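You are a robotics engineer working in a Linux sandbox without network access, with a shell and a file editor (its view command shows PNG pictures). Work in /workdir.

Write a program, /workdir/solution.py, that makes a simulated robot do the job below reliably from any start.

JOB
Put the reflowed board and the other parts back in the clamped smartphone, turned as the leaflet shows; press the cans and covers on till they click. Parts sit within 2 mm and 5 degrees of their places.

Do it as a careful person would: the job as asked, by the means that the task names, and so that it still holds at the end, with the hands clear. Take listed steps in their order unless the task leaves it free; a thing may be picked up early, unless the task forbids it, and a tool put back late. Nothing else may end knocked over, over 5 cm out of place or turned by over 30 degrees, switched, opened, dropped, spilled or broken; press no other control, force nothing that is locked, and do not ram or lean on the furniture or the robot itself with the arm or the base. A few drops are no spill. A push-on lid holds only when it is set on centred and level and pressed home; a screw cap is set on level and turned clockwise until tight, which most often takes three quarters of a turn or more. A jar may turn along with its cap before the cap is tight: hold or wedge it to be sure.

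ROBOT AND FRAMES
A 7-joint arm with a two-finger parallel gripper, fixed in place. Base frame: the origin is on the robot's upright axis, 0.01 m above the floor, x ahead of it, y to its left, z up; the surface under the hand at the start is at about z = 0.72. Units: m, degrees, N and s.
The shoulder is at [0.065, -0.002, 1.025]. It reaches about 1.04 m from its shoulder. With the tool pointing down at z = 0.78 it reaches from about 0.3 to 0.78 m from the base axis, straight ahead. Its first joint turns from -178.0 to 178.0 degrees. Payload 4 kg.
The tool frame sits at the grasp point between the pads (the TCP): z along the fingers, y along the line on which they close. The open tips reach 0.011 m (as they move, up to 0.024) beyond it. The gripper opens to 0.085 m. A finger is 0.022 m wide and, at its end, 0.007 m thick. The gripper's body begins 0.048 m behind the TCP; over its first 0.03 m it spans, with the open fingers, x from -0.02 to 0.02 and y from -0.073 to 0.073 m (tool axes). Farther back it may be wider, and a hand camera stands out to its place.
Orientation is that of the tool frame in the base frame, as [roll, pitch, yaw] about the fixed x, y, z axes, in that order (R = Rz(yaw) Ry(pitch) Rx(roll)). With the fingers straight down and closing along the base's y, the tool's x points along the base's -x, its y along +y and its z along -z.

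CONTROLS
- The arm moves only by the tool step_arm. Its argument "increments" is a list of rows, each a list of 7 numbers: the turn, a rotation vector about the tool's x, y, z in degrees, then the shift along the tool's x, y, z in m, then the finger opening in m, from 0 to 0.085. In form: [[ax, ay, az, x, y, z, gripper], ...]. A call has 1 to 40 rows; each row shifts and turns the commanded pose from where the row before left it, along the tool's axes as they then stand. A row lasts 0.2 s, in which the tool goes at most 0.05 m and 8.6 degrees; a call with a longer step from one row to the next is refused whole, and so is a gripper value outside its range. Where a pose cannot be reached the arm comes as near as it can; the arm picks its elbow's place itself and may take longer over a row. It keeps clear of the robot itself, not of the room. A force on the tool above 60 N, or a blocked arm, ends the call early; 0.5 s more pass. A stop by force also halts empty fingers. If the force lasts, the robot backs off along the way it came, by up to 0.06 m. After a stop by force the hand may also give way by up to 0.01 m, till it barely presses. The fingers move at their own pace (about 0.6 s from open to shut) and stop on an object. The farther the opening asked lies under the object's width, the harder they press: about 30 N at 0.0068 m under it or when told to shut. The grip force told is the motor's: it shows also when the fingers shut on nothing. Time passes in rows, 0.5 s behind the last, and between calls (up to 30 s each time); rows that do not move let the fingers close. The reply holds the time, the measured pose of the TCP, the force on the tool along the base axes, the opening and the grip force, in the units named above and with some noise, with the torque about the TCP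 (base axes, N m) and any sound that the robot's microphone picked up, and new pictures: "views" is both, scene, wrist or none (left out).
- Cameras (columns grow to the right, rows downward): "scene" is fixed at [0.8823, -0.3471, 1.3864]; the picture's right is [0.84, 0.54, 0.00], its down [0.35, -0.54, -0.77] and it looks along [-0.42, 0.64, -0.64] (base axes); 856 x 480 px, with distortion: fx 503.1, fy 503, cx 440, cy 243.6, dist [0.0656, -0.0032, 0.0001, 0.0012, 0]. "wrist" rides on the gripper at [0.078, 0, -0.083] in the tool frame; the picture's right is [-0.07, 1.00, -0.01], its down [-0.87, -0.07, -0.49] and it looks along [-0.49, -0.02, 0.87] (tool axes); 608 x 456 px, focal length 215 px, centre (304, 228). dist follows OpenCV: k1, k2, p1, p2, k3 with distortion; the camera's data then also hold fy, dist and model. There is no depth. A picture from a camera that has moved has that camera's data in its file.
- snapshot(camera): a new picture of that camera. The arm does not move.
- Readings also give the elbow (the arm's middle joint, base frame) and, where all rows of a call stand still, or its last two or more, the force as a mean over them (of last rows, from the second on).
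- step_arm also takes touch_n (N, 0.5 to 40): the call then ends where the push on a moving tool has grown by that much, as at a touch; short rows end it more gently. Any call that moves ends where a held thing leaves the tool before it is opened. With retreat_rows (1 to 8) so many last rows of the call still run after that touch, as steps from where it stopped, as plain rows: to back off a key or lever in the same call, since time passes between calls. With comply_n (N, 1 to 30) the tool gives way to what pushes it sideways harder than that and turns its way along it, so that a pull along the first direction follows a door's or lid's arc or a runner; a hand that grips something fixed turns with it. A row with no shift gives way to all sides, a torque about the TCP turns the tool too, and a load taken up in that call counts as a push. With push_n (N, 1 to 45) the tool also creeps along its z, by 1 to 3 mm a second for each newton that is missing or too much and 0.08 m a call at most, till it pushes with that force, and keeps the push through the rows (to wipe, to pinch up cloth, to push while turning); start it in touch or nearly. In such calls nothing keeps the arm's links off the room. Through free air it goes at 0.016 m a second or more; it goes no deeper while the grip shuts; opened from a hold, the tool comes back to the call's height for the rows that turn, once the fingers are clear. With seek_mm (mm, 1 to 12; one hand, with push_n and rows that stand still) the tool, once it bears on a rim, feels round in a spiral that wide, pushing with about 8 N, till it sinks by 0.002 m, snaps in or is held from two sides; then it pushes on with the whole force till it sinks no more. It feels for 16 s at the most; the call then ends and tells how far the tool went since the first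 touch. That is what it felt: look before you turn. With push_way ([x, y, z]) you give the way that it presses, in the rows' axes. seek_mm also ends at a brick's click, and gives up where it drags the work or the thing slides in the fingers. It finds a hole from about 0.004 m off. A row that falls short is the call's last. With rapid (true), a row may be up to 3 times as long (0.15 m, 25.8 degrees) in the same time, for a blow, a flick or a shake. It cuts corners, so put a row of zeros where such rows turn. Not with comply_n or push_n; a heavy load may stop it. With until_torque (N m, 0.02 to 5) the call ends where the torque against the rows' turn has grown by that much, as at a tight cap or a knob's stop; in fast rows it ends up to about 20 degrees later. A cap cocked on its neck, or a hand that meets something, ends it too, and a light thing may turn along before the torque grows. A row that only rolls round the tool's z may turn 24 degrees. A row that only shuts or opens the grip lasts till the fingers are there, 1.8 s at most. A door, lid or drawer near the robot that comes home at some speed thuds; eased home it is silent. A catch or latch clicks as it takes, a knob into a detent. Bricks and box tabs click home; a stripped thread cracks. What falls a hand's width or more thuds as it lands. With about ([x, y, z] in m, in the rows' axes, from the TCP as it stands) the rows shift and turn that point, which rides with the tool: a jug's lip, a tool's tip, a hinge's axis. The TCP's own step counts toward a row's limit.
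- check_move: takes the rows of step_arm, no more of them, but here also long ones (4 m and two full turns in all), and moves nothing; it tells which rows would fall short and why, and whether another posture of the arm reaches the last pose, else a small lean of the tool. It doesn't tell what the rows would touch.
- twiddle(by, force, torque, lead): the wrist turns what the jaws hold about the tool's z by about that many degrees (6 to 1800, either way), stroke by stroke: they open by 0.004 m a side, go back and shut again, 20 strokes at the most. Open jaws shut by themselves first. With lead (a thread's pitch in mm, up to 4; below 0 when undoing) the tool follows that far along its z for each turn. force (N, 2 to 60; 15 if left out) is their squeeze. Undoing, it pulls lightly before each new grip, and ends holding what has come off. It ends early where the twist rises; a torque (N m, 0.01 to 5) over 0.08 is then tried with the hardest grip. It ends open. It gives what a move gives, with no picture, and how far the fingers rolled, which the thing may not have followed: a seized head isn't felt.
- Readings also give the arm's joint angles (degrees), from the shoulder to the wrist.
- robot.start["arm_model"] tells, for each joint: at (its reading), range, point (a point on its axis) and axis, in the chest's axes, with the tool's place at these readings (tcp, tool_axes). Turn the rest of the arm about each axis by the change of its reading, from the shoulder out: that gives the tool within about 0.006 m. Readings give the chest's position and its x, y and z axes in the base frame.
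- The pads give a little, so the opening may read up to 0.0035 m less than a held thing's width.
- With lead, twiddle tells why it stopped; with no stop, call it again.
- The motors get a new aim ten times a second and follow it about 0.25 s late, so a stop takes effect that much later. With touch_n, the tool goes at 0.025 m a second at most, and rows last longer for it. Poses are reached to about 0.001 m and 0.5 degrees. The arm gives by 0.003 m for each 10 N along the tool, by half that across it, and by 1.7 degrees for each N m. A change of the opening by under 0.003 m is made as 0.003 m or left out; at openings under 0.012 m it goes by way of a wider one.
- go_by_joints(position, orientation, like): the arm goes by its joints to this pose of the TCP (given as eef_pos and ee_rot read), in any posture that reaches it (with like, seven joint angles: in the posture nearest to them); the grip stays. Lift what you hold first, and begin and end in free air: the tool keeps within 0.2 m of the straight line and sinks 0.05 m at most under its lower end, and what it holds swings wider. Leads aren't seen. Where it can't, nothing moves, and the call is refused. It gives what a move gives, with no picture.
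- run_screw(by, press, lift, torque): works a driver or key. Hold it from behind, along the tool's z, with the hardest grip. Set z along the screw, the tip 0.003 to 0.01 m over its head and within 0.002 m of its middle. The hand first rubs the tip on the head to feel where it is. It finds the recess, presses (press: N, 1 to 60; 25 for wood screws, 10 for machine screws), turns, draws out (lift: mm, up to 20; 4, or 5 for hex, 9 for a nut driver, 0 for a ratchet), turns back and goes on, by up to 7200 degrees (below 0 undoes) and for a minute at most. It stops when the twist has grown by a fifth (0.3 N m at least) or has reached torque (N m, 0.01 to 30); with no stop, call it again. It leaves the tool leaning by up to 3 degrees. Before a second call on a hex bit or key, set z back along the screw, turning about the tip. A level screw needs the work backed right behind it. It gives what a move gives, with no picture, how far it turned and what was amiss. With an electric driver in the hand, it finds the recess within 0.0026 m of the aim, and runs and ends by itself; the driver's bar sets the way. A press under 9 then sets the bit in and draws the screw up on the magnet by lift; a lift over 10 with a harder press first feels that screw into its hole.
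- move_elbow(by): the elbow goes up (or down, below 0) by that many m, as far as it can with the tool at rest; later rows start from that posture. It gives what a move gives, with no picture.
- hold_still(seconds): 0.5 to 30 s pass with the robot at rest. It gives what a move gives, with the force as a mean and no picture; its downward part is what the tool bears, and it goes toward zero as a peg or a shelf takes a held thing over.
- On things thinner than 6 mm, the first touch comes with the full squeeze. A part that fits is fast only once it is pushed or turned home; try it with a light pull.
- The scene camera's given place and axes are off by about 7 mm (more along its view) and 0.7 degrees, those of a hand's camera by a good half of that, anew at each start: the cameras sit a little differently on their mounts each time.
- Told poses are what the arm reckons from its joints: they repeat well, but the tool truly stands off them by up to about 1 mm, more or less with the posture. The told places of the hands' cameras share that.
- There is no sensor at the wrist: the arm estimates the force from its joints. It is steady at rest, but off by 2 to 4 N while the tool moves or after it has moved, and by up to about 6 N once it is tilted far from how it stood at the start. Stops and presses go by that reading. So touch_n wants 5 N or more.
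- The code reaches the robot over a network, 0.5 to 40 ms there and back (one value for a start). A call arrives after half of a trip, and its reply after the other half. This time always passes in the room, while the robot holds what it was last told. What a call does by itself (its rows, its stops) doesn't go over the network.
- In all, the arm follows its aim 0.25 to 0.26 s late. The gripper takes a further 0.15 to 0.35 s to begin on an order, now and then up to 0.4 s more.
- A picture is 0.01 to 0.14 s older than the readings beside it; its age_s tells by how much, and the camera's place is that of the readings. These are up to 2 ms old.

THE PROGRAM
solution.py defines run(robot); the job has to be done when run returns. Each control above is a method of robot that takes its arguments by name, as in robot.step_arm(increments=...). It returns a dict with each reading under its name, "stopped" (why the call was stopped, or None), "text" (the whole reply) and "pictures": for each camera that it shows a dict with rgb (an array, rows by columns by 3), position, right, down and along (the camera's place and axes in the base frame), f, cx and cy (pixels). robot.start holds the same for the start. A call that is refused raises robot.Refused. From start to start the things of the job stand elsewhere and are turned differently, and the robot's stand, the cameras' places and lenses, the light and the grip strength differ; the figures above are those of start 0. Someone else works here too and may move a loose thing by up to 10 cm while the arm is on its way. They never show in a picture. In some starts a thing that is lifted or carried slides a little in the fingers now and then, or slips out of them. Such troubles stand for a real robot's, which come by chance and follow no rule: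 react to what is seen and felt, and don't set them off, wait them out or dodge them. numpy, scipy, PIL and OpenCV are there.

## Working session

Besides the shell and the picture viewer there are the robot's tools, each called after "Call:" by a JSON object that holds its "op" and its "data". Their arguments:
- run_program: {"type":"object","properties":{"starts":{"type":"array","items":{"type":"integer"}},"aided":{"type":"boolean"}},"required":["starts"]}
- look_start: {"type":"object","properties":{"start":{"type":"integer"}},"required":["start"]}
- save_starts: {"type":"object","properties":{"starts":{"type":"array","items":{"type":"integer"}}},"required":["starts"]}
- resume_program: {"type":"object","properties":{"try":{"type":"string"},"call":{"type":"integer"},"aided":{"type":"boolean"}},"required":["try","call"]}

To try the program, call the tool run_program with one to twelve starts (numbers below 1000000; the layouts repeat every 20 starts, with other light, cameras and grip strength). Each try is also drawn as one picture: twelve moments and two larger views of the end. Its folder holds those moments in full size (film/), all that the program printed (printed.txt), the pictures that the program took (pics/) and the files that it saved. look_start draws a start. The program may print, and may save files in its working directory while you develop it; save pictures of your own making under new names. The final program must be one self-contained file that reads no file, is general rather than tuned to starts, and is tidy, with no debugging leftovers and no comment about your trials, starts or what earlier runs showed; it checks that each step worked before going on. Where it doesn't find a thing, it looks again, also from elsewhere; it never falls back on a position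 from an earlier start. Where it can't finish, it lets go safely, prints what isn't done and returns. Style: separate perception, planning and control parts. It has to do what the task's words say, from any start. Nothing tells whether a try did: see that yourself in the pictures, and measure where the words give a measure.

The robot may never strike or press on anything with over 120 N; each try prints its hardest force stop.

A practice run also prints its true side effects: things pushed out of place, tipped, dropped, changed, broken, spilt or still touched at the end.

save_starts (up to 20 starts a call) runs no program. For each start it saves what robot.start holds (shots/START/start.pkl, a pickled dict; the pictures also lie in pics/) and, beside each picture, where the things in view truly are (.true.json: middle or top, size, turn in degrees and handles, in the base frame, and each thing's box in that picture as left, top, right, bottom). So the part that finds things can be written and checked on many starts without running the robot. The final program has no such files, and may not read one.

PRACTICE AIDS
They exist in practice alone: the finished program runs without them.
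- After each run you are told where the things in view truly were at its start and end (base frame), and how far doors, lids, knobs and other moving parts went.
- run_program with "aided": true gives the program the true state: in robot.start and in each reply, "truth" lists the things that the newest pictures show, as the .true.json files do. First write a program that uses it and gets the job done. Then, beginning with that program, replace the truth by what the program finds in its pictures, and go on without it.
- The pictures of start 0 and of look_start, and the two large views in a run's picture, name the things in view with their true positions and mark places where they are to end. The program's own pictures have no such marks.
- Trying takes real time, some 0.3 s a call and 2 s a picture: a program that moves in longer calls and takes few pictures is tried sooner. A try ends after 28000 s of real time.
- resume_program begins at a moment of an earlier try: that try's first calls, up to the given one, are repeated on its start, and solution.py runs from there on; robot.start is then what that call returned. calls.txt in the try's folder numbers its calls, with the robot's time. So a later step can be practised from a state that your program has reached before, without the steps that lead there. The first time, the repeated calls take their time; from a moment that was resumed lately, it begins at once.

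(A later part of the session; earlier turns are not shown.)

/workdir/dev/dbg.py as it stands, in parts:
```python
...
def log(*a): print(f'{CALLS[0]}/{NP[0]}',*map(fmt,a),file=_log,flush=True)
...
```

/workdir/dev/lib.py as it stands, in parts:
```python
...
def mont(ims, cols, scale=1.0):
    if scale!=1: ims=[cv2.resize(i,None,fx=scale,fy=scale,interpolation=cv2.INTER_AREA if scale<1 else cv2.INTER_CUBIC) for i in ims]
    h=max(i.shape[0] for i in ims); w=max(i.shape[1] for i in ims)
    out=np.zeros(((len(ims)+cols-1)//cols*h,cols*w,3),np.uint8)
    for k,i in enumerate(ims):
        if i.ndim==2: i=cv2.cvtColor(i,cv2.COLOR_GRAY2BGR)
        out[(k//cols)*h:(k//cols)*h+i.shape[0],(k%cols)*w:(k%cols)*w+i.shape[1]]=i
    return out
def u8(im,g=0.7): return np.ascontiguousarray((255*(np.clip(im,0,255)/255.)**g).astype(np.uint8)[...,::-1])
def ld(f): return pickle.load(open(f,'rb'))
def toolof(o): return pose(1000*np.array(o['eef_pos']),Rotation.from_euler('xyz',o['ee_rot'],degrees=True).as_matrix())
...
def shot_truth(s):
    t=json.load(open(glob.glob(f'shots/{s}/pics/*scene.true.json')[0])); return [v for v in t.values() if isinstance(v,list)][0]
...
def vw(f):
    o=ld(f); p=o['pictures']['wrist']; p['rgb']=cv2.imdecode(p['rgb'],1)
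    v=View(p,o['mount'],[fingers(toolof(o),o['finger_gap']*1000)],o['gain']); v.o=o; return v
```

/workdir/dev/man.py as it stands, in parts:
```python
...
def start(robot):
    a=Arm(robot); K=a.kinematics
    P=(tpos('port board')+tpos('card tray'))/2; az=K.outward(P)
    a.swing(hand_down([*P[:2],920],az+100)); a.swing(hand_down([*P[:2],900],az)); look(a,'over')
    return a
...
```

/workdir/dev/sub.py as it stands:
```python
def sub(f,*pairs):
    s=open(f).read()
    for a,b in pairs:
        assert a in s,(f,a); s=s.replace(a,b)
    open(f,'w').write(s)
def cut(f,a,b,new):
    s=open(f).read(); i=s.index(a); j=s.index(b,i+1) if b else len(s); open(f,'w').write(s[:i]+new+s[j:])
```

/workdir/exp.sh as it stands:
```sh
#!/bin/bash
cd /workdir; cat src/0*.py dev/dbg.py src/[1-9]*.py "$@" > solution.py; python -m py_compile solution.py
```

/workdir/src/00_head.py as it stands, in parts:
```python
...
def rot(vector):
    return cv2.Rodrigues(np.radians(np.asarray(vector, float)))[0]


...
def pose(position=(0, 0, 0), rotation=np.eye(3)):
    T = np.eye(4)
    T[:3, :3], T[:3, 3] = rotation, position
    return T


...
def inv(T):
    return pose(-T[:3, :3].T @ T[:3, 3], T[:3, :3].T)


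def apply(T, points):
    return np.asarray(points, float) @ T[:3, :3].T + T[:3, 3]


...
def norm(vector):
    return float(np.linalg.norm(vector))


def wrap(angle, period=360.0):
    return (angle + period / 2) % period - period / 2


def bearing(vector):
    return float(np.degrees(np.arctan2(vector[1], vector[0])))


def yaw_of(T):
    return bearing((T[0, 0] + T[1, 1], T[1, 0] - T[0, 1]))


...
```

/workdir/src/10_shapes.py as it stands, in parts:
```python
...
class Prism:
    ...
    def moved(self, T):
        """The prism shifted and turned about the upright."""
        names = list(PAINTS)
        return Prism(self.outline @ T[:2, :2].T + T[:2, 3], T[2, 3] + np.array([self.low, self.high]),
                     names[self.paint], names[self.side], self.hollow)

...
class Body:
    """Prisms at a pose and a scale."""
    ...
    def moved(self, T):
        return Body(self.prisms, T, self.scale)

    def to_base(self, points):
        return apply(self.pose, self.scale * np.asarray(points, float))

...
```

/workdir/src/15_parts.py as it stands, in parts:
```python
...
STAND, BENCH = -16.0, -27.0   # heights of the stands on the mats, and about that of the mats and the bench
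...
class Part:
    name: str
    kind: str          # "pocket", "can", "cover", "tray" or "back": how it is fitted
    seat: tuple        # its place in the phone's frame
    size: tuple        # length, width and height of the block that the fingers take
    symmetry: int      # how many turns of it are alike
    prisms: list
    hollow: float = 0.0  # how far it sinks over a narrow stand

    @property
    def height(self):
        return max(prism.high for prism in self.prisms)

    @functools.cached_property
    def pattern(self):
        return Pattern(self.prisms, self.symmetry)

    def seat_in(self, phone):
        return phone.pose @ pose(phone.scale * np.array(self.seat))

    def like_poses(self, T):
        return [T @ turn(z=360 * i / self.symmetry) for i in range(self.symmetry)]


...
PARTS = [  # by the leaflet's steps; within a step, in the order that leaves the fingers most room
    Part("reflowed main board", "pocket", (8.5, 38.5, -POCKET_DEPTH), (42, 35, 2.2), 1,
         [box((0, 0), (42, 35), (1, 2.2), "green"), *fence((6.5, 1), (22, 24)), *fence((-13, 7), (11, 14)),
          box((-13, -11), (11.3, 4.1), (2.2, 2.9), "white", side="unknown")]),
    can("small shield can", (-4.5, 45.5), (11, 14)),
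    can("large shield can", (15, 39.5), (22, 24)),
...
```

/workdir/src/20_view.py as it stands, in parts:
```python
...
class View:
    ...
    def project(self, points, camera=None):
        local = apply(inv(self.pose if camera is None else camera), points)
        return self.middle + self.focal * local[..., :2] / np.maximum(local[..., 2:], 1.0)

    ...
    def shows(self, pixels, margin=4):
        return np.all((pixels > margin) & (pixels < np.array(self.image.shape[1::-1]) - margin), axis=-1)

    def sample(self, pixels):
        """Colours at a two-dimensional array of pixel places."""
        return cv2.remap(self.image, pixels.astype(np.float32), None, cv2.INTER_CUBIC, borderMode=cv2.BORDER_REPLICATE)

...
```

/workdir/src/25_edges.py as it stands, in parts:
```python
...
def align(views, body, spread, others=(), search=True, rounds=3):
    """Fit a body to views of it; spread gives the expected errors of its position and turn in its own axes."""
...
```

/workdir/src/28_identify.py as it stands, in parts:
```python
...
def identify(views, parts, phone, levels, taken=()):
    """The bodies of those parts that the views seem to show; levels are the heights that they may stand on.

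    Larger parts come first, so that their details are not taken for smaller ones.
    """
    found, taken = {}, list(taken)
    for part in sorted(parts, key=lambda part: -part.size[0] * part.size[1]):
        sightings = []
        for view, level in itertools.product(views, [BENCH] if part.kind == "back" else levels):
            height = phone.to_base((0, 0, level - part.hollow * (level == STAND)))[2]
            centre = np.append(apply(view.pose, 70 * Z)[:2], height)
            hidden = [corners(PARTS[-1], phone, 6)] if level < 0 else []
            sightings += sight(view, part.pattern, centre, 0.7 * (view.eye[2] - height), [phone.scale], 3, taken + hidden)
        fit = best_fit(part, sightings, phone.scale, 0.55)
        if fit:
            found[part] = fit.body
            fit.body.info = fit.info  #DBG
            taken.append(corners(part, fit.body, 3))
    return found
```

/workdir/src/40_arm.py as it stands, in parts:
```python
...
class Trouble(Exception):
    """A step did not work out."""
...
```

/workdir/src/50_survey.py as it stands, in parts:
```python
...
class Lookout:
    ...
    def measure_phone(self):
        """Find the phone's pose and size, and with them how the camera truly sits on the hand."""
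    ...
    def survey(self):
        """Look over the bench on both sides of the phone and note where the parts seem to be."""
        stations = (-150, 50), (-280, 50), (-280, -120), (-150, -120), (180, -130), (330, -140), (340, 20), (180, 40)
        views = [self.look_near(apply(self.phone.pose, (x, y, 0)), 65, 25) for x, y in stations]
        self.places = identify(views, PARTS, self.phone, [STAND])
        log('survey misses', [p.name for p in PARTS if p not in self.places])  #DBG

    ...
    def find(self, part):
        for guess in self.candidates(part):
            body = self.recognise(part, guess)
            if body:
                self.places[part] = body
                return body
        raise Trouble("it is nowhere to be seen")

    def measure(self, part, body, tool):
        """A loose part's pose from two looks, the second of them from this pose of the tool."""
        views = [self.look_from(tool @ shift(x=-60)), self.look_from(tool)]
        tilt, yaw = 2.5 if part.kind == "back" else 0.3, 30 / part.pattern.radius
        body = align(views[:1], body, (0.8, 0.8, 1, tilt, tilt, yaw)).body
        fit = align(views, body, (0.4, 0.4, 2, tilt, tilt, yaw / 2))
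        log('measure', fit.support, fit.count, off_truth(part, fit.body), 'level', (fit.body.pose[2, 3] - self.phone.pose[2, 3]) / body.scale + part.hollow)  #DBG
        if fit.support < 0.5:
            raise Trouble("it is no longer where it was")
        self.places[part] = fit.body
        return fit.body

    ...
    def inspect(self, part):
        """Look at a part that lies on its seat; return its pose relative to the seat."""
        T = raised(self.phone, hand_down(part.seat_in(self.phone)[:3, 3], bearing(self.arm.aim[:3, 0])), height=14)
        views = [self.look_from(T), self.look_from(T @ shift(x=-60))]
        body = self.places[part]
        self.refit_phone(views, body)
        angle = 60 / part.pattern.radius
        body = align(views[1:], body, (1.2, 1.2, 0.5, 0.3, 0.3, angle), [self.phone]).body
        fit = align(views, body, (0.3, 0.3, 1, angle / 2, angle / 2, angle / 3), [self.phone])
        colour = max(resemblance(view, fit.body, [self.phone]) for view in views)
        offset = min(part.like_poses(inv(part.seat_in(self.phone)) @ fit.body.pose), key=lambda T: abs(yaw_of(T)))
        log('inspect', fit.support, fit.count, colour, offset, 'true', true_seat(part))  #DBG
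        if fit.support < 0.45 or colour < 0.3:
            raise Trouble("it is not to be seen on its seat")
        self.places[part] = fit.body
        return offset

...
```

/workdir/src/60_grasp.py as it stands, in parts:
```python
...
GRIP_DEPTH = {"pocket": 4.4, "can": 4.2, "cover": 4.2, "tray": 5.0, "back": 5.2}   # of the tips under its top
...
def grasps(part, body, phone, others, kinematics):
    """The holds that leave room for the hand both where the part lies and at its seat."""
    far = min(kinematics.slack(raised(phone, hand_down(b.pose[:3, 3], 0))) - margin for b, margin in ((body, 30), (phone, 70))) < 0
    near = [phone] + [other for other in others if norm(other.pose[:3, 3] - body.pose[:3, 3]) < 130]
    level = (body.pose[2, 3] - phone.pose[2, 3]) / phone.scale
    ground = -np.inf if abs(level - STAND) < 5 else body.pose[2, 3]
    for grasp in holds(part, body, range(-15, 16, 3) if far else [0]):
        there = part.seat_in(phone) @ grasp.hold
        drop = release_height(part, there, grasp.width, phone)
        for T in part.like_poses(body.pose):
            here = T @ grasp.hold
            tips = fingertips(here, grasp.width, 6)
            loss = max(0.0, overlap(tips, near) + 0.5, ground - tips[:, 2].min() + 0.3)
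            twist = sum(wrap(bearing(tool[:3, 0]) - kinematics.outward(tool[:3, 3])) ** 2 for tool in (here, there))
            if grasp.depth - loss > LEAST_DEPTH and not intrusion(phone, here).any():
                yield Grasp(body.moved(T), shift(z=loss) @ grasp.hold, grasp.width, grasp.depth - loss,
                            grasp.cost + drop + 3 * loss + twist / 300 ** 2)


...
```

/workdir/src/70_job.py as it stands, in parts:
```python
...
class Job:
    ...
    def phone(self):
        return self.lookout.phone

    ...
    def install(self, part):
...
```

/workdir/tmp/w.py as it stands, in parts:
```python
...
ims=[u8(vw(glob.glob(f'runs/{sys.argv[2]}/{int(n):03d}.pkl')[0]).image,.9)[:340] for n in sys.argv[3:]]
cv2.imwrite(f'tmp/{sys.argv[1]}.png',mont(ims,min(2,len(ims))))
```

```bash
cd /workdir
grep -v '  phone\|phone view' runs/023_start22/log.txt | cut -d' ' -f2- | cut -c1-150 | tr '\n' ';' | sed 's/=====/\n/g' | sed 's/recognise [a-z ]*/rec/g; s/depth 4.[24] //g; s/lean 0 //g'
```

```text
touch -2.777 [-1.5 -1.1 2.3] 13.7;phone [564.58 195.44 766.58 -0.05 -0.03 -50.64] 1.035 mount [-3.67 -2.45 2.25 -0.01 -0.25 0.17] gain [0.88 0.86 0.89];survey misses [];
 reflowed main board 26.877;rec[0.63 0.94 474 0.71] [0.7 0.4 0.3 -0 0.7 0];grasp [0 0 20.74] 0 cost 5.423;measure 0.873 843 [0.8 0 0.9 0.1 0.3 0] level -15.195;gripped [0.71 0.28 -1.41 0.05 -0.04 -0.24] 0.178 20.7;held 0.777 346 [-0.18 0.45 1.19] [0.34 -0.4 1.01];release [-0.22 -0 3.36 0.12 0.31 -0.59] 0.178 20.;opened 2.978 0 [-0.2 -2.2 -0.9];inspect 0.831 804 0.778 [-0.15 -0.14 0.67 0.16 -0.31 -0.17] true [-0.7 -0.7 -0.6 -0.4 0];
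 small shield can 27.743;rec[0.53 1 113 0.68] [0.9 -0.2 0.9 0.2 0.3 0];grasp [-3.5 0 21.71] 0 cost 3.52;measure 0.969 194 [0.9 -0.2 1.1 -0.1 0.5 0] level -14.586;gripped [-0.18 0.02 0.07 0.1 -0.12 0.08] -0.248 17.4;held 0.634 41 [0.22 0 1.32] [-0.08 -1.58 0.21];release [0.24 -0.17 1.79 -0.25 1.51 -0.09] -0.248 17.;opened 2.452 0.2 [-0.3 -1.8 -2.1];inspect 0.994 173 0.892 [-0.15 -0.23 1.48 -0.83 3.2 0.24] true [-0.7 -0.7 1 -0.4 0];  ! heard: snap;press True [-5.2 -3.9 15.7] [0.39 -0.81 0.63 0.1 -0 -0.08];inspect 0.99 194 0.954 [-0.31 -0.16 -0.11 0.23 3.29 0.43] true [-0.7 -0.7 0 -0.4 0];
 large shield can 28.804;rec[0.7 1 128 0.85] [0.1 0.3 0.6 -0.3 0 0];grasp [0 0 21.28] 0 cost 3.398;measure 0.933 224 [-0 -0.1 0.3 -0.5 0.2 0] level -15.429;gripped [0.12 -0.13 0.34 0.11 0.09 -0.16] -0.0972 20.3;held 0.969 32 [0.35 0 0.95] [0.23 -3.94 -0.72];release [0.13 0.06 2.23 0.23 4.07 0.84] -0.0972 20.5;opened 2.903 0 [-0.7 1 -1.5];inspect 0.924 210 0.992 [-0.04 -0.02 1.21 -0.14 1.05 0.28] true [-0.5 0.4 1 0.6 0];  ! heard: snap;press True [-10.9 -6 32.1] [0.46 -0.99 0.95 0.4 0 0.23];inspect 0.995 220 0.922 [-0.03 -0.33 -0.03 -0.76 0.27 0.38] true [-0.4 -1 0 0.6 0];
 wide camera 29.87;rec[0.52 0.84 110 0.84] [0.6 0.1 0.1 -0 0 0];grasp [0 0 24.64] 0 cost 2.682;measure 0.854 213 [0.6 0.1 0.5 0.2 0 0] level -15.506;gripped [0.35 -0.04 -0.13 -0.2 -0.05 -0.06] -0.0665 20.7;held 0.672 67 [0.05 0 0.79] [-0.05 -0.34 0.14];release [-0.03 0.2 3.67 0.08 0.14 0.02] -0.0665 21.3;opened 3.133 0 [-1.2 -1.1 -0.1];inspect 0.864 184 0.845 [-0.45 0.21 0.07 0.57 2.21 0.42] true [-0.5 -0.1 -0.6 -0.4 0];
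 macro camera 30.722;rec[0.4 0.88 90 0.7] [0.2 -0.4 0.4 0.2 0.2 0];grasp [-0 -7 24.28] 90 cost 3.712;measure 0.836 171 [0 -0.3 0.3 -0.8 0.2 0] level -15.696;gripped [-0.22 0.03 -0.27 -0.06 -0.04 -0.18] 0.00327 29.7;held 0.458 48 [-0.03 0.02 -0.02] [-0.01 0.13 0.06];release [0.12 0.13 2.49 0.07 0.11 -0.03] 0.00327 29.9;opened 2.703 0.1 [0 -0.6 -1.2];inspect 0.834 151 0.833 [-0.15 0.03 0.09 -0.86 -0.89 -0.68] true [0.1 -0.1 -0.6 -0.4 0];
 main camera 31.634;rec[0.75 0.85 136 0.95] [0.5 -0.6 0 -0.5 0.2 0];grasp [0 7 25.2] 90 cost 3.471;measure 0.819 271 [0.6 -0.4 0.9 -0.4 0.4 0] level -15.15;gripped [-0.26 0.33 -0.03 -0.14 0.05 0.07] -0.354 19.1;held 0.602 88 [-0.17 0.01 -0.09] [-0.02 0.46 -0.01];release [0.31 -0.15 2.21 0.44 0.07 0.21] -0.354 18.8;opened 2.946 0.1 [-1.3 -2.3 -2.8];inspect 0.76 242 0.952 [0.35 -0.04 0.18 -2.62 0.46 -0.36] true [0.1 -0.1 -0.6 -0.4 0];
 selfie camera 32.569;rec[0.36 0.94 32 0.64] [0.2 0 -0.2 -1.1 0 0];grasp [0 3.5 23.28] 90 cost 4.328;measure 0.683 104 [0.4 -0.2 0.4 -0.8 0 0] level -15.634;gripped [-0.62 -0.47 -0.72 -0.11 0.04 -0.18] -0.0444 35.4;held 0.35 20 [0.08 -0 0.99] [-0.02 -0.02 0.05];release [-0 -0.17 4.13 -0.11 0.16 0.06] -0.0444 35.3;opened 2.856 0 [0.2 0.4 -1.2];inspect 0.25 24 0.923 [-0.16 0.51 -0.16 -1.44 -0.11 0.06] true [-0.8 -0.4 -0.6 -0.4 0];IGNORED it is not to be seen on its seat;
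 earpiece 33.597;rec[0.72 0.92 88 0.86] [-0 0.1 0.2 -0.5 0.1 0];grasp [0 0 23.71] 0 cost 4.342;measure 0.949 177 [-0 0.1 0.3 -0.7 0.1 0] level -15.695;gripped [-0.18 -0.09 0.24 0.09 0.2 -0.02] 0.0731 39.2;held 0.574 47 [0.1 -0.22 0.88] [-0.06 -0.38 0.06];release [0.16 0.11 4.46 -0.02 0.83 0.14] 0.0731 39.2;opened 3.373 0 [0.9 -1 -1.4];inspect 0.848 145 0.94 [0.26 0.29 0.25 0.08 3.09 -0.48] true [0 -0 -0.6 -0.4 0];
 audio jack 34.638;rec[0.7 1 70 0.99] [0.6 -0.4 0 -1.2 0.3 0];grasp [0 0 24.11] 90 cost 2.863;measure 0.921 151 [0.2 -0.4 0.7 -0.1 0.3 0] level -15.309;gripped [-0.1 -0.42 0.15 -0.07 0.08 0.05] -0.0444 35.8;held 0.5 16 [-0.09 0 -1.03] [0.01 0.1 -0.03];release [-0.23 -0.11 2.82 -0.26 -0.08 -0.12] -0.0444 35.6;opened 2.856 0 [0.9 -0.5 -2.1];inspect 0.831 59 0.977 [-0.43 0.14 0.22 -2.49 -0.13 1.51] true [0.1 0.3 -0.6 0.6 0];
 port board 35.617;rec[0.6 0.93 107 0.82] [0.3 0.1 -0.9 1.1 0.3 0];grasp [0 0 20.88] 0 cost 6.125;measure 0.746 236 [0.4 -0.3 -0.2 0.8 0.2 0] level -16.17;gripped [0.08 0.56 -0.18 -0.11 0.29 -0.24] -0.159 20.5;held 0.6 75 [0.07 0.31 0.57] [-0.01 -0.67 0.07];release [-0.35 -0.45 5.04 -0.17 0.71 -0.18] -0.159 19.6;opened 3.041 0 [-0.5 -0.7 -1.9];inspect 0.891 128 0.88 [0.11 -0.21 -0.08 0.03 0.89 0.49] true [-0.2 0.2 -0.6 -0.4 0];
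 coin motor 36.61;rec[0.72 1 68 0.87] [0.8 0.5 0.2 -4.5 0.1 0];grasp [0 0 23.54] 90 cost 3.332;measure 0.838 136 [0.8 0.2 -0.1 -4.3 0.1 0] level -16.08;gripped [0.01 -0.19 0.38 -0.1 -0.2 0.2] -0.114 26.3;held 0.553 47 [-0.08 0.15 -0.46] [0.05 0.1 0];release [0.18 -0.43 4.95 0.42 0.09 0] -0.114 26.7;opened 2.786 0.1 [-0.1 -1.9 -0.6];inspect 0.782 124 0.925 [-0.48 -0.66 -0.95 -2.73 2.03 0.3] true [-1 0.4 -0.6 5.6 0];
 loudspeaker 38.655;rec[0.72 0.93 126 0.96] [0.3 -0.5 1.6 -0.2 0.8 0];grasp [0 0 24.09] 0 cost 2.906;measure 0.875 264 [0.1 -0.8 0.5 -0.2 0.9 0] level -15.54;gripped [-0.5 -0.38 -0.23 -0.14 0.15 -0.1] -0.159 20.1;held 0.797 64 [-0.02 0.07 -0.08] [0.02 -0.26 0.28];release [0.19 0.2 2.7 0.09 0.16 -0.61] -0.159 20.;opened 3.041 0 [0.3 -0.3 -2];inspect 0.906 127 0.98 [-0.36 -0.04 0.55 0.31 3.26 0.53] true [-0.5 0.6 -0.7 -0.4 0];
 phone battery 39.679;rec[0.66 0.99 148 0.84] [0.4 -0.6 -0.3 -0.3 1 0];grasp [0 0 19.4] 90 cost 3.847;measure 0.862 319 [0.1 -0.4 -0 -0.2 1.1 0] level -16.064;gripped [0.24 -0.44 -0.35 -0.05 -0.1 -0.14] -0.355 19.9;held 0.856 132 [-0.38 0.19 0.14] [0.19 -0.1 -0.06];release [-0.08 -0.18 2.4 0.03 0.09 0] -0.355 19.2;opened 2.845 0.1 [-1.3 0.4 -2.4];inspect 1. 176 0.869 [0.08 0.06 0.72 -0.37 -0.18 0.1] true [-0.8 -0 -0.6 -0.4 0];
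 lower cover 40.719;rec[0.72 0.94 108 0.98] [0.6 -0.1 0.2 -0.6 0.2 0];grasp [0 0 21.87] 90 cost 4.808;measure 0.883 264 [0.7 -0.3 0.3 -0.4 0.3 0] level -15.485;gripped [0.23 -0.35 -0.26 -0.01 -0.11 -0.02] -0.487 17.1;held 0.589 95 [0.08 0.02 -0.24] [0.16 1.72 -0.29];release [0.45 0.06 4.31 1.76 0.03 0.25] -0.487 17.4;opened 3.713 0.1 [0.6 -1.2 -1.5];inspect 0.759 145 0.946 [0.07 0.26 1.33 0.56 -0.24 1.19] true [0.4 0.1 1.4 0.6 0];  ! heard: snap;press True [-4 -1.8 13.8] [0.56 -0.28 0.51 -0.2 -0 0.13];inspect 0.815 135 0.968 [-0.03 0.48 0.74 -2.13 -0.26 0.71] true [-0.4 0.7 0.4 0.6 0];
 board cover 42.407;rec[0.68 0.92 178 0.93] [-0.1 -0.4 1.2 -0.3 0.4 0];grasp [0 0 21.32] 0 cost 5.202;measure 0.871 357 [-0.3 -0.9 0.9 -0.3 0.4 0] level -14.834;gripped [-0.56 -0.07 0.07 0.03 0.3 -0.11] -0.127 20.1;held 0.738 122 [0.22 0.22 -0.38] [-0.04 0.26 0.01];release [0.41 -0.26 5.06 -0.24 0.09 0.02] -0.127 20.;opened 3.173 0.1 [0 -0.7 -2.1];inspect 0.889 208 0.912 [-0.22 0.02 2.43 0.41 1.34 0.26] true [-0.7 -0.7 1.4 0.6 0];  ! heard: snap;press True [-10 -5.8 26.5] [-0.14 -0.23 0.47 0.1 0.1 -0.17];inspect 0.946 186 0.928 [0.09 0.13 0.8 0.18 1.19 0.2] true [-0.1 0.1 0.4 0.6 0];
 card tray 44.353;rec[0.76 0.93 149 0.93] [-0.3 0.4 3.1 0.3 0.9 0];grasp [20.89 0 21.17] 0 depth 5. cost 11.945;measure 0.731 309 [-0.3 -0.3 2.6 0.2 0.7 0] level -14.513;gripped [0.33 0.26 0.03 0.1 -0.08 -0.13] 0.289 20.3;held 0.927 137 [0.27 0.02 -0.06] [0.11 -0.97 -0.03];feed 0 0 True [27.75 -0.11 0.4 -0.06 0.85 -0.26] [3.99 -1.59 -2.1];feed 0 1 False [21.41 -0.09 0.98 -0.16 1.05 -0.16] [1.72 -0.89 -1.6];fed False [5.06 0.04 1.19 -0.06 1.05 -0.16] [1.59 -0.27 -1.8];pushed False -0.771 [18.93 2.58 -1.52];inspect 0.873 63 0.868 [-0.01 -0.05 -0.09 0.2 0.83 0.23] true [0.9 -0.4 -1.3 -0.4 0];
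 back cover 45.515;rec[0.62 0.77 294 0.88] [0.4 -0.9 3.3 -0.3 4 4];grasp [0 45 18.14] 90 depth 5.2 cost 3.299;measure 0.866 629 [0.3 -0.5 3.7 -0.2 4.1 4] level -25.036;gripped [0.16 -0.6 0.01 -0.11 -0.17 0.27] -0.304 20.;held 0.775 240 [-0.22 0.24 0.16] [0.59 0.18 0.07];release [-0.03 0.17 1.1 0.57 0.84 0.13] -0.304 20.2;opened 2.996 0.1 [0.6 -1.3 -1.5];inspect 0.921 557 0.928 [0.22 0.04 0.1 0.38 0.66 0.49] true [-0 -0.7 1 0.6 0];  ! heard: snap;press True [-4.7 -2.6 15.2] [0.62 0.31 0.85 -0 0.3 0.06];inspect 0.801 554 0.928 [0.06 0.4 -0.51 0.46 0.25 0.14] true [-0.8 -0.1 -0 -0.4 0];
```

View /workdir/runs/023_start22/film.png

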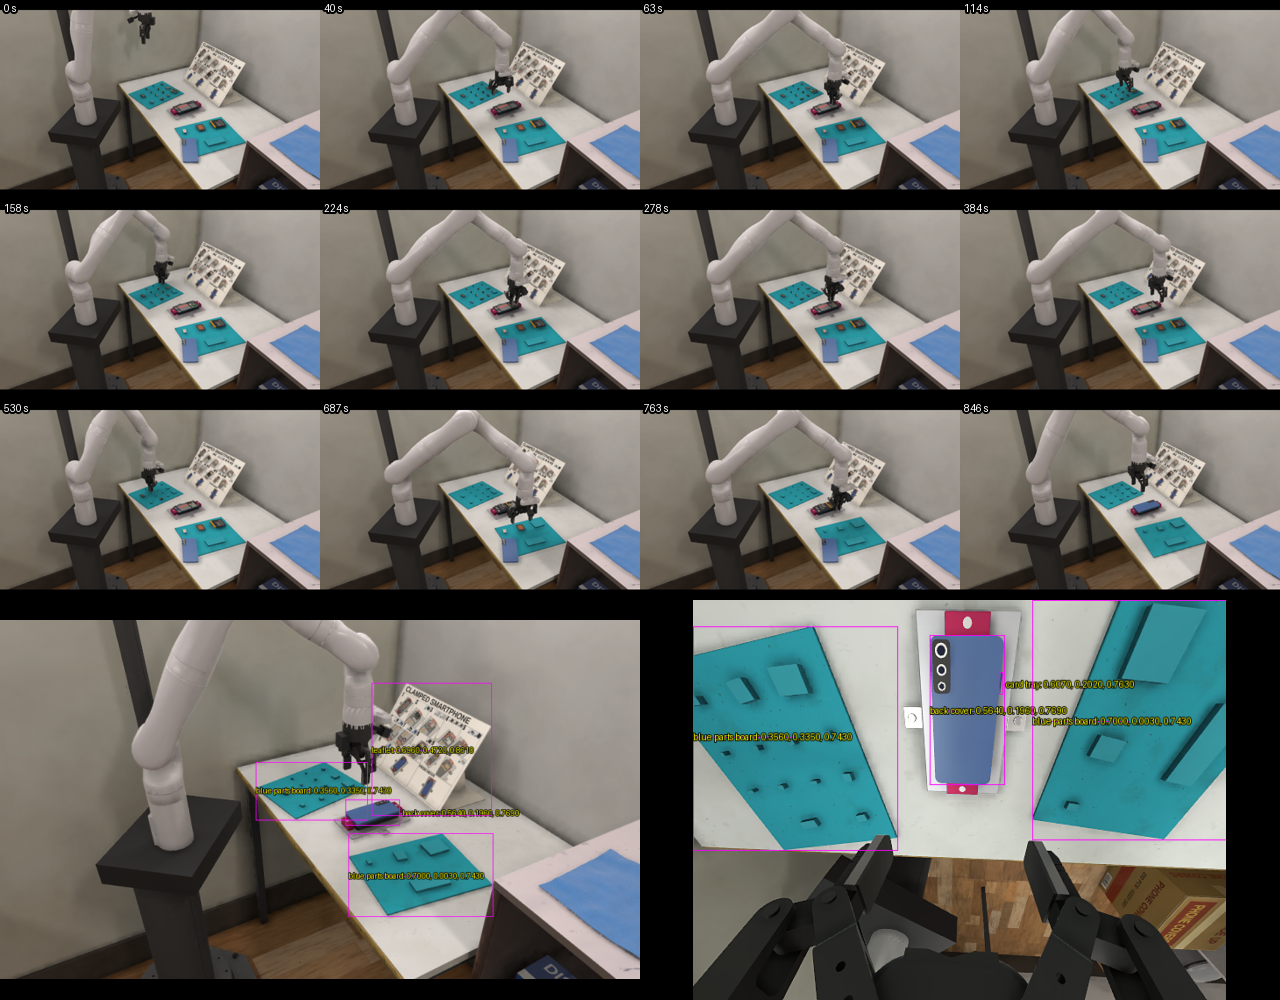

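```bash
cd /workdir && cat > dev/lg.py <<'E'
"""lg.py RUN... : anomalies only; lg.py RUN -p name : full log of a part; -a: one line for every part"""
import sys,re,glob
args=sys.argv[1:]; part=None; every='-a' in args
if every: args.remove('-a')
if '-p' in args: i=args.index('-p'); part=args[i+1]; del args[i:i+2]
def nums(l): return [float(x) for x in re.findall(r'(?<![\w/.])-?\d+\.?\d*(?:e-?\d+)?(?![/\d])',l.split(' ',1)[1])]
for run in [r for a in args for r in sorted(glob.glob(f'runs/{a}*'))]:
    blocks=re.split(r'(?m)^(?=\S+ =====)',open(run+'/log.txt').read()); print('##',run[5:],len(blocks)-1,'attempts')
    for b in blocks:
        L=b.strip().split('\n'); head=L[0].replace('=====','').rsplit(' ',1)[0]
        if part:
            if part in head: print('\n'.join(l[:170] for l in L if '  phone' not in l))
            continue
        out=[]
        for l in L:
            if ' ' not in l: continue
            k=l.split()[1]; n=nums(l); t=l.split(' ',1)[1].strip(); pic=l.split()[0]
            if k in('=====','phone','touch','opened') or t=='survey misses []' or 'heard: snap' in t:
                if k=='opened' and n[0]<1.5: out.append(t)
            elif k=='recognise':
                if 'None' in t[:40] or len(n)>7 and (max(abs(n[4]),abs(n[5]))>2.5 or abs(n[7])>8) or n[1]<.7 or n[3]<.5: out.append(pic+' rec '+t[t.find('[') if '[' in t else -4:])
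            elif k=='grasp':
                if n[4]>0 or n[5]<4: out.append(t)
            elif k=='measure':
                if n[0]<.62 or len(n)>6 and (max(abs(n[2]),abs(n[3]))>1.6 or abs(n[4])>1.5 and 'back' not in head and 'tray' not in head): out.append(pic+' '+t)
            elif k=='gripped':
                if max(map(abs,n[:3]))>.9 or abs(n[6])>.8: out.append(pic+' '+t)
            elif k=='held':
                if n[0]>.5 and (max(abs(n[2]),abs(n[3]))>.6 or abs(n[4])>1.4): out.append(pic+' '+t)
            elif k=='release':
                if max(abs(n[0]),abs(n[1]))>.8: out.append(t)
            elif k=='inspect':
                if every or n[0]<.6 or n[2]<.6 or max(abs(n[3]),abs(n[4]))>.9 or abs(n[8])>3 and 'coin' not in head or len(n)>13 and n[13]>0: out.append(pic+' '+t)
            elif k=='press':
                if 'True' not in t: out.append(t)
            else: out.append(pic+' '+t[:140])
        if out: print(head+':','; '.join(out))
E
python dev/lg.py 023_start20; python dev/lg.py 023_start20 -p large | head -16; grep -n "left the tool" runs/023_start20/calls_log.txt
```

```text
## 023_start20 21 attempts
126/30  large shield can: 142/33 ! stopped: the held thing left the tool; the commanded pose is now the measured one; 144/33 TROUBLE it slipped out of the fingers
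148/33  large shield can: 150/34 rec None; 154/36 rec None; 158/38 rec None; 162/40 rec [0.51 0.68 121 0.99] [-0.3 -0.6 0.8 -0.1 0.2 0]; 162/40 TROUBLE the fingers cannot get at it; opened 0 0 [-1.2 -0.3 0.5]
163/40  large shield can: 165/41 TROUBLE the fingers cannot get at it; opened 0 0 [-0.3 1.1 -0.5]
256/59  selfie camera: 258/60 rec [0.26 0.98 42 0.48] [-0.3 0.6 0.3 -0.3 0 0]; 268/62 gripped [-0.18 0.24 -1.03 -0.03 0.01 -0.17] -0.007 32.6; 286/65 inspect 0.333 24 0.837 [-0.29 0.29 -0.13 -1.21 0.01 0.14] true [-0.4 0.2 -0.5 4 0]; 286/65 IGNORED it is not to be seen on its seat
316/71  audio jack: 322/74 measure 0.846 149 [-0.1 -0.1 1.8 -1.5 0.2 0] level -14.722
557/117  card tray: 578/121 feed 0 0 True [28.99 -0.36 0.07 0.1 0.38 0.18] [2.7 0.64 -0.3]; 585/121 feed 0 1 False [21.37 -0.06 1.19 0.01 0.68 -0.12] [-0.67 0.36 -1.5]; 590/121 fed False [5.81 0.08 1.1 0.01 0.68 -0.12] [-0.22 -0.05 0.8]; 603/121 pushed False -0.689 [17.94 2.95 -0.31]; 610/123 inspect 0.358 120 0.184 [1.41 -0 2.04 -0.84 -2.09 -0.83] true [1.2 0 -1.1 -0 0]; 610/123 IGNORED it is not to be seen on its seat
610/123  back cover: 612/124 TROUBLE the fingers cannot get at it; opened 0 0.2 [-0.5 0.5 -0.3]
613/124  back cover: 615/125 TROUBLE the fingers cannot get at it; opened 0 0.2 [-2.3 0.7 0.5]
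616/125  back cover: 618/126 TROUBLE the fingers cannot get at it; opened 0 0 [-0.8 -1.2 1.2]
## 023_start20 21 attempts
126/30 ===== large shield can 29.408
128/31 recognise large shield can [0.79 1 128 0.92] [0.6 -0 1.3 -0.2 0.5 0]
128/31 grasp [0 0 21.29] 0 lean 0 depth 4.2 cost 3.361
132/33 measure 0.915 224 [0.1 -0.1 0.9 -0.1 0.6 0] level -15.143
139/33 gripped [0.18 0.24 0.21 0.01 -0.18 0.1] -0.261 19.4
142/33   ! stopped: the held thing left the tool; the commanded pose is now the measured one
144/33 TROUBLE it slipped out of the fingers
145/33 opened 3. 0.1 [0.4 0.7 -1.2]
148/33 ===== large shield can 29.775
150/34 recognise large shield can None None
154/36 recognise large shield can None None
158/38 recognise large shield can None None
162/40 recognise large shield can [0.51 0.68 121 0.99] [-0.3 -0.6 0.8 -0.1 0.2 0]
162/40 TROUBLE the fingers cannot get at it
162/40 opened 0 0 [-1.2 -0.3 0.5]
143:142 221.9 [488.7 478.7 792.7] err [105.7 -76.18 -0.56] [179.5, 0.1, 54.6] F [-0.6, -1.4, -1.2] gap 25.5 0.0 stopped: the held thing left the tool; the commanded pose is now the measured one
```

```bash
cd /workdir && export OMP_NUM_THREADS=1 && grep -E "hover| at " runs/016_start11/printed.txt | cut -c1-75 | paste - - | sed 's/at \[.*hover//' | cut -c1-70; cat > tmp/mt.py <<'E'
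exec(open('/workdir/dev/lib.py').read())
for run in sys.argv[1:]:
    seen=set()
    for f in sorted(glob.glob(f'runs/{run}/[0-9]*.pkl')):
        for t in ld(f).get('truth',[]):
            k=(*t['centre'][:2],t['yaw']) if t['name']=='blue parts board' else None
            if k and k not in seen: seen.add(k); print(f[-7:-4],k,end='; ')
    print()
E
python tmp/mt.py 023_start22 023_start20; sed -n 57,66p runs/023_start22/calls_log.txt
```

```text
reflowed main board  [ 0.41  0.42 -0.09  0.12 -0.06  0.1 ] 0.79 469 ph
small shield can  [ 0.47  0.05  0.34 -0.01  0.14  0.69] 0.51 49 phone 
large shield can  [ 1.31  0.05 -0.12 -0.15 -1.18  0.14] 0.6 43 phone [
wide camera  [-0.45 -0.26  0.32 -0.09  0.21 -0.13] 0.49 72 phone [ 0.2
macro camera  [ 1.26  0.47  0.12  0.23 -0.02  0.02] 0.42 52 phone [ 0.
main camera  [ 0.65  0.01 -0.12  0.19 -0.13 -0.08] 0.62 94 phone [-0.0
earpiece  [ 0.16  0.26  0.22  0.22  0.32 -0.16] 0.94 68 phone [ 0.29  
selfie camera  [-0.01  0.04  0.29  0.1   0.1   0.06] 0.29 28 phone [-0
port board  [ 0.15  0.51 -0.2   0.1  -0.36 -0.2 ] 0.51 93 phone [ 0.21
audio jack  [ 1.18  0.04  0.06  0.1  -0.09  0.4 ] 0.55 42 phone [ 0.11
coin motor  [-0.6  -0.21  0.42 -0.09  0.49 -0.24] 0.84 49 phone [ 0.31
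loudspeaker  [ 0.62 -0.03  0.29  0.05 -0.07 -0.14] 0.69 71 phone [ 0.3
002 (0.7, 0.003, -58.0); 002 (0.358, 0.337, -39.0); 021 (0.359, 0.338, -39.0); 063 (0.358, 0.338, -39.0); 081 (0.356, 0.335, -40.0); 
002 (0.683, 0.202, -44.0); 022 (0.321, 0.475, -38.0); 
56 121.8 [469 378.4 795.6] err [0.08 -0.06 0.22] [179.7, 0.5, -25.1] F [-1.9, 0.0, -2.2] gap 85.1 0.0 
57 122.7 [469 378.4 795.7] err [0.08 -0.06 0.32] [179.7, 0.5, -25.1] F [-1.8, -0.1, -2.2] gap 85.1 0.1 
58 124.1 [469 378 795.3] err [0.13 -0.05 -0.08] [179.9, 0.2, -25.1] F [-1.2, -0.1, -2.1] gap 42.8 0.0 
59 125.0 [468.7 378.6 776.8] err [-0.16 0.6 -0.18] [179.8, 0.2, -25.1] F [-1.1, -0.9, -1.4] gap 42.8 0.2 
60 125.8 [469 377.7 774.2] err [0.15 -0.3 -0.08] [179.8, 0.2, -25.1] F [0.1, -1.5, -1.9] gap 42.8 0.1 
61 126.5 [468.9 377.8 771.8] err [0.03 -0.29 0.22] [179.8, 0.2, -25.1] F [-0.1, -1.3, -0.7] gap 42.8 0.1 
62 127.7 [469.4 377.5 773] err [0.53 -0.59 1.42] [179.9, 0.3, -24.7] F [-1.0, -2.2, 1.6] gap 36.4 20.7 
63 128.6 [468.7 378.2 777.4] err [-0.21 0.11 -0.18] [179.9, 0.4, -24.7] F [-1.0, 0.1, -2.4] gap 36.4 20.3 
64 129.7 [468.8 377.5 808] err [-0.13 -0.56 0.32] [180.0, 0.4, -24.8] F [-0.4, 0.3, -1.7] gap 36.4 20.3 
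65 131.5 [601.1 214 807.3] err [132.17 -164.06 -0.38] [179.8, -0.2, -50.4] F [-0.3, 1.1, -1.0] gap 36.4 20.0 
```

```bash
cd /workdir && grep -E "=====|gripped" runs/023_start22/log.txt | sed -n 15,24p | cut -c1-50; awk '{ if ($0 ~ /F \[/) {split($0,a,"F \\["); split(a[2],b,"[],]"); if ($1>330 && $1<400 && (b[1]^2>9||b[2]^2>9||b[3]^2>9)) print } }' runs/023_start22/calls_log.txt; cat > tmp/mt2.py <<'E'
exec(open('/workdir/dev/lib.py').read())
for f in sorted(glob.glob(f'runs/023_start22/[0-9]*.pkl'))[70:84]:
    print(f[-7:-4],[t['centre'][:2] for t in ld(f).get('truth',[]) if t['name']=='blue parts board' and t['centre'][0]<.5],end=' ')
E
python tmp/mt2.py
```

```text
292/62 ===== earpiece 33.597
304/65 gripped [-0.18 -0.09 0.24 0.09 0.2 -0.02] 0
321/68 ===== audio jack 34.638
333/71 gripped [-0.1 -0.42 0.15 -0.07 0.08 0.05] -
351/74 ===== port board 35.617
364/77 gripped [0.08 0.56 -0.18 -0.11 0.29 -0.24] 
382/80 ===== coin motor 36.61
394/83 gripped [0.01 -0.19 0.38 -0.1 -0.2 0.2] -0.
412/86 ===== loudspeaker 38.655
424/89 gripped [-0.5 -0.38 -0.23 -0.14 0.15 -0.1] 
334 450.1 [365.2 305.6 781.1] err [0.01 -0.24 0.22] [-179.9, 0.1, 136.8] F [-1.0, -0.5, -3.5] gap 7.2 35.3 
341 459.8 [500.6 178 796.3] err [-0.12 0.31 0.15] [179.9, 0.3, 39.2] F [-1.0, -3.2, -2.9] gap 7.2 35.4 
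071 [[0.358, 0.338]] 072 [[0.358, 0.338]] 073 [] 074 [[0.358, 0.338]] 075 [[0.358, 0.338]] 076 [[0.358, 0.338]] 077 [[0.358, 0.338]] 078 [] 079 [] 080 [] 081 [[0.356, 0.335]] 082 [[0.356, 0.335]] 083 [[0.356, 0.335]] 084 [] 
```

```bash
cd /workdir && export OMP_NUM_THREADS=1 && sed -n 361,368p runs/023_start22/calls_log.txt; cat > tmp/c.py <<'E'
"""c.py OUT half RUN:n:part ... crops round the true place of a part (or x,y,z)"""
exec(open('/workdir/dev/lib.py').read())
ims=[]; h=float(sys.argv[2])
for a in sys.argv[3:]:
    run,ns,name=a.split(':'); run=glob.glob(f'runs/{run}*')[0]
    for n in map(int,ns.split(',')):
        v=vw(f'{run}/{n:03d}.pkl'); t=None; k=n
        if name=='tip': P=apply(toolof(v.o),(0,0,22))
        elif name[0]=='@': P=[p for p in PARTS if name[1:] in p.name][0].seat_in(Body([],*v.o['phone']))[:3,3]
        else:
            while not t: t=[t for t in ld(f'{run}/{k:03d}.pkl').get('truth',[]) if name in t['name']]; k-=1
            P=1000*np.array(t[0]['centre'])
        c=v.project(P); s=250; k=s/(2*h*215/norm(P-v.eye))
        im=cv2.warpAffine(u8(v.image,.8),np.array([[k,0,s/2-k*c[0]],[0,k,s/2-k*c[1]]]),(s,s),flags=cv2.INTER_CUBIC); cv2.putText(im,str(n),(2,12),0,.4,(0,255,255)); ims.append(im)
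cv2.imwrite(f'tmp/{sys.argv[1]}.png',mont(ims,min(5,len(ims))))
E
python tmp/c.py c23a 25 023_start22:75,76,77:port 023_start22:78:tip 023_start22:61,62:selfie 023_start20:40:large 023_start22:115,116,117:tray
```

```text
360 484.3 [354.8 221.2 777.3] err [-0.53 -0.42 -0.08] [-180.0, -0.1, 137.9] F [-1.3, -1.4, -2.5] gap 22.9 0.0 
361 485.0 [355.1 221.5 775.1] err [-0.23 -0.13 -0.08] [179.9, -0.1, 137.9] F [0.1, -1.1, -0.9] gap 22.9 0.1 
362 485.7 [354.7 221.5 773.1] err [-0.63 -0.14 0.12] [179.9, -0.1, 137.9] F [0.0, -1.1, -1.6] gap 22.9 0.1 
363 486.5 [355.2 221.9 770.7] err [-0.14 0.25 0.02] [179.9, -0.1, 137.9] F [0.2, -0.1, -1.3] gap 22.9 0.0 
364 487.8 [355.7 222.1 770.9] err [0.36 0.45 0.22] [179.7, -0.4, 138.0] F [1.5, 0.4, -0.4] gap 16.4 20.5 
365 488.8 [355.3 221.1 776.8] err [-0.03 -0.53 0.12] [179.9, -0.4, 138.0] F [-0.8, -1.5, -2.5] gap 16.4 19.7 
366 490.1 [355.2 222.2 808.7] err [-0.1 0.55 0.02] [179.8, -0.4, 138.0] F [-0.4, -0.8, -2.4] gap 16.4 19.3 
367 499.5 [511.4 165.6 808.6] err [156.1 -56.05 -0.08] [179.9, 0.0, -50.6] F [0.5, -1.3, -2.8] gap 16.4 19.9 
```

View /workdir/tmp/c23a.png

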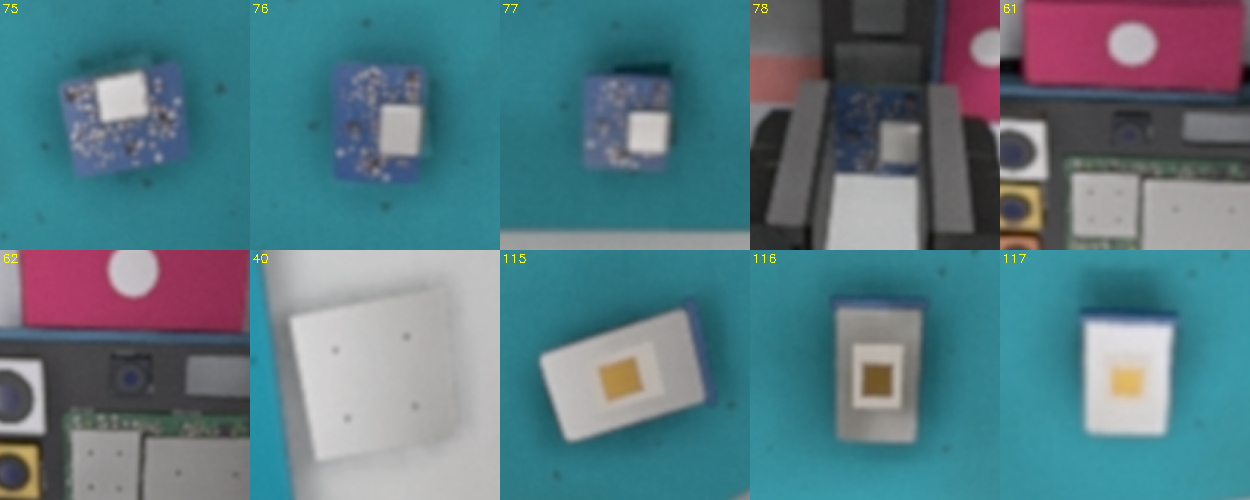

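```bash
cd /workdir && export OMP_NUM_THREADS=1 && grep "recognise back" runs/023_start20/log.txt | head -1; python - <<'E'
exec(open('/workdir/dev/lib.py').read())
PH=ld('tmp/phones.pkl')
for s in range(20):
    for t in shot_truth(s):
        if t['name']=='back cover':
            c=1000*np.array(t['centre']); r=c[:2]-(62,0); print(s,round(norm(r)),'long axis vs radial',round(wrap(t['yaw']+90-bearing(r),180)),'tilt',t['tilt'],end=' | ')
E
```

```text
612/124 recognise back cover [0.68 0.81 321 0.95] [-0.6 0.5 3.5 -0.2 5.6 5]
0 710 long axis vs radial 33 tilt 5 | 1 535 long axis vs radial 13 tilt 0 | 3 549 long axis vs radial -43 tilt 4 | 4 620 long axis vs radial 74 tilt 3 | 5 734 long axis vs radial -2 tilt 4 | 7 708 long axis vs radial 35 tilt 4 | 8 520 long axis vs radial -35 tilt 0 | 9 660 long axis vs radial 31 tilt 6 | 10 647 long axis vs radial 41 tilt 3 | 11 481 long axis vs radial 58 tilt 4 | 13 786 long axis vs radial -15 tilt 2 | 14 593 long axis vs radial 22 tilt 3 | 15 603 long axis vs radial 31 tilt 5 | 16 771 long axis vs radial 69 tilt 3 | 
```

```bash
cd /workdir && export OMP_NUM_THREADS=1 && cat > tmp/pd.py <<'E'
exec(open('/workdir/dev/lib.py').read())
run='023_start22'; v0=[vw(f'runs/{run}/{n:03d}.pkl') for n in range(9,17)]; PT,S=v0[0].o['phone']; TR={t['name']:t for v in v0 for t in v.o.get('truth',[])}
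late=[vw(f) for f in sorted(glob.glob(f'runs/{run}/[0-9]*.pkl'))[16:]]; ims=[]
for p in PARTS[:-1]:
    t=TR[p.name]; c=np.append(1000*np.array(t['centre'][:2]),PT[2,3]+S*STAND)
    gone=[v for v in late if not any(q['name']==p.name and norm(1000*np.array(q['centre'][:2])-c[:2])<10 for q in v.o.get('truth',[])) and v.shows(v.project(c),25) and late.index(v)>[i for i,w in enumerate(late) if any(q['name']==p.name and norm(1000*np.array(q['centre'][:2])-c[:2])>30 for q in w.o.get('truth',[]))][0]]
    if not gone: continue
    v=min(gone,key=lambda v:norm(v.eye-c)); h=max(15,p.size[0]*.8); T=pose(c,rot(Z*t['yaw']))
    g=np.dstack(np.meshgrid(np.linspace(-h,h,160),np.linspace(h,-h,160),0)); im=u8(v.sample(v.project(apply(T,S*g))),.9)
    a,b=(np.array(p.size[:2])/2/h*80); cv2.rectangle(im,(int(80-a),int(80-b)),(int(80+a),int(80+b)),(0,0,255)); cv2.putText(im,f'{p.name[:12]} {2*h:.0f}',(2,12),0,.4,(0,255,255)); ims.append(im)
cv2.imwrite('tmp/pd_a.png',mont(ims,8))
E
python tmp/pd.py
```

```text
(no output)
```

View /workdir/tmp/pd_a.png

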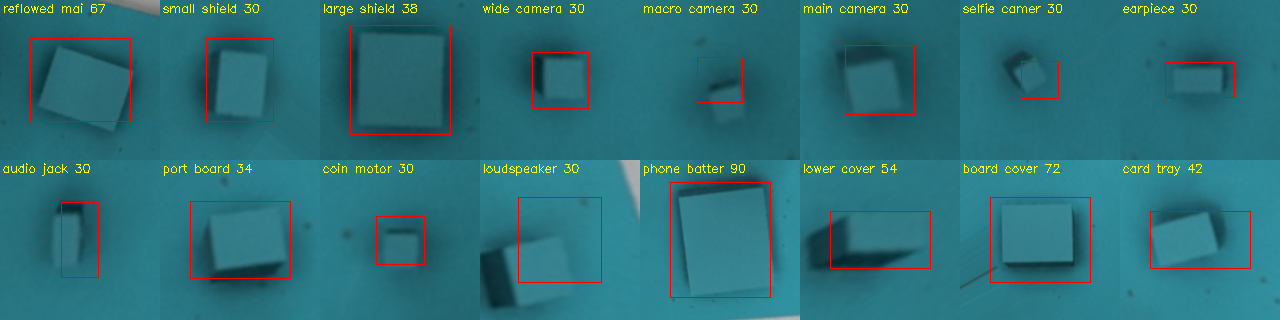

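```bash
cd /workdir && export OMP_NUM_THREADS=1
cat > tmp/e.py <<'E'
exec(open('dev/sub.py').read())
sub('src/60_grasp.py',('''    level = (body.pose[2, 3] - phone.pose[2, 3]) / phone.scale
    ground = -np.inf if abs(level - STAND) < 5 else body.pose[2, 3]
''','''    ground = -np.inf if abs(body.pose[2, 3] - part.height_on(STAND, phone)) < 4 else 0.0
'''),('ground - tips[:, 2].min() + 0.3','ground - apply(inv(T), tips)[:, 2].min() + 0.3'))
sub('src/15_parts.py',('''    def like_poses''','''    def height_on(self, level, phone):
        """The height of its foot when it lies on that level."""
        return phone.pose[2, 3] + phone.scale * (level - self.hollow * (level == STAND))

    def like_poses'''),('''    @property
    def height(self):
        return max(prism.high for prism in self.prisms)

''',''))
sub('src/28_identify.py',('phone.to_base((0, 0, level - part.hollow * (level == STAND)))[2]','part.height_on(level, phone)'))
sub('src/50_survey.py',('''        if fit.support < 0.5:
            raise Trouble("it is no longer''','''        error = fit.body.pose[2, 3] - part.height_on(STAND, self.phone)
        if abs(error) < 2 and part.kind != "back":   # a stand is level, and its height is better known than seen
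            T = pose(fit.body.pose[:3, 3] - 0.75 * error * Z, rot(Z * yaw_of(fit.body.pose)))
            fit = align(views[:1], body.moved(T), (0.5, 0.5, 0, 0, 0, yaw / 2), search=False)
        if fit.support < 0.5:
            raise Trouble("it is no longer'''),('if fit.support < 0.45 or colour < 0.3:','if colour < 0.5 or fit.support < 0.45 and fit.count > 40:'))
E
python tmp/e.py; cat > tmp/x.py <<'E'
GRIP_DEPTH['can']=8
def run(robot):
    j=Job(robot); j.lookout.measure_phone(); j.lookout.survey()
    for p in PARTS[:3]:
        try: j.install(p)
        except Trouble as t: log('TROUBLE',t)
E
./exp.sh tmp/x.py
```

```text
(no output)
```

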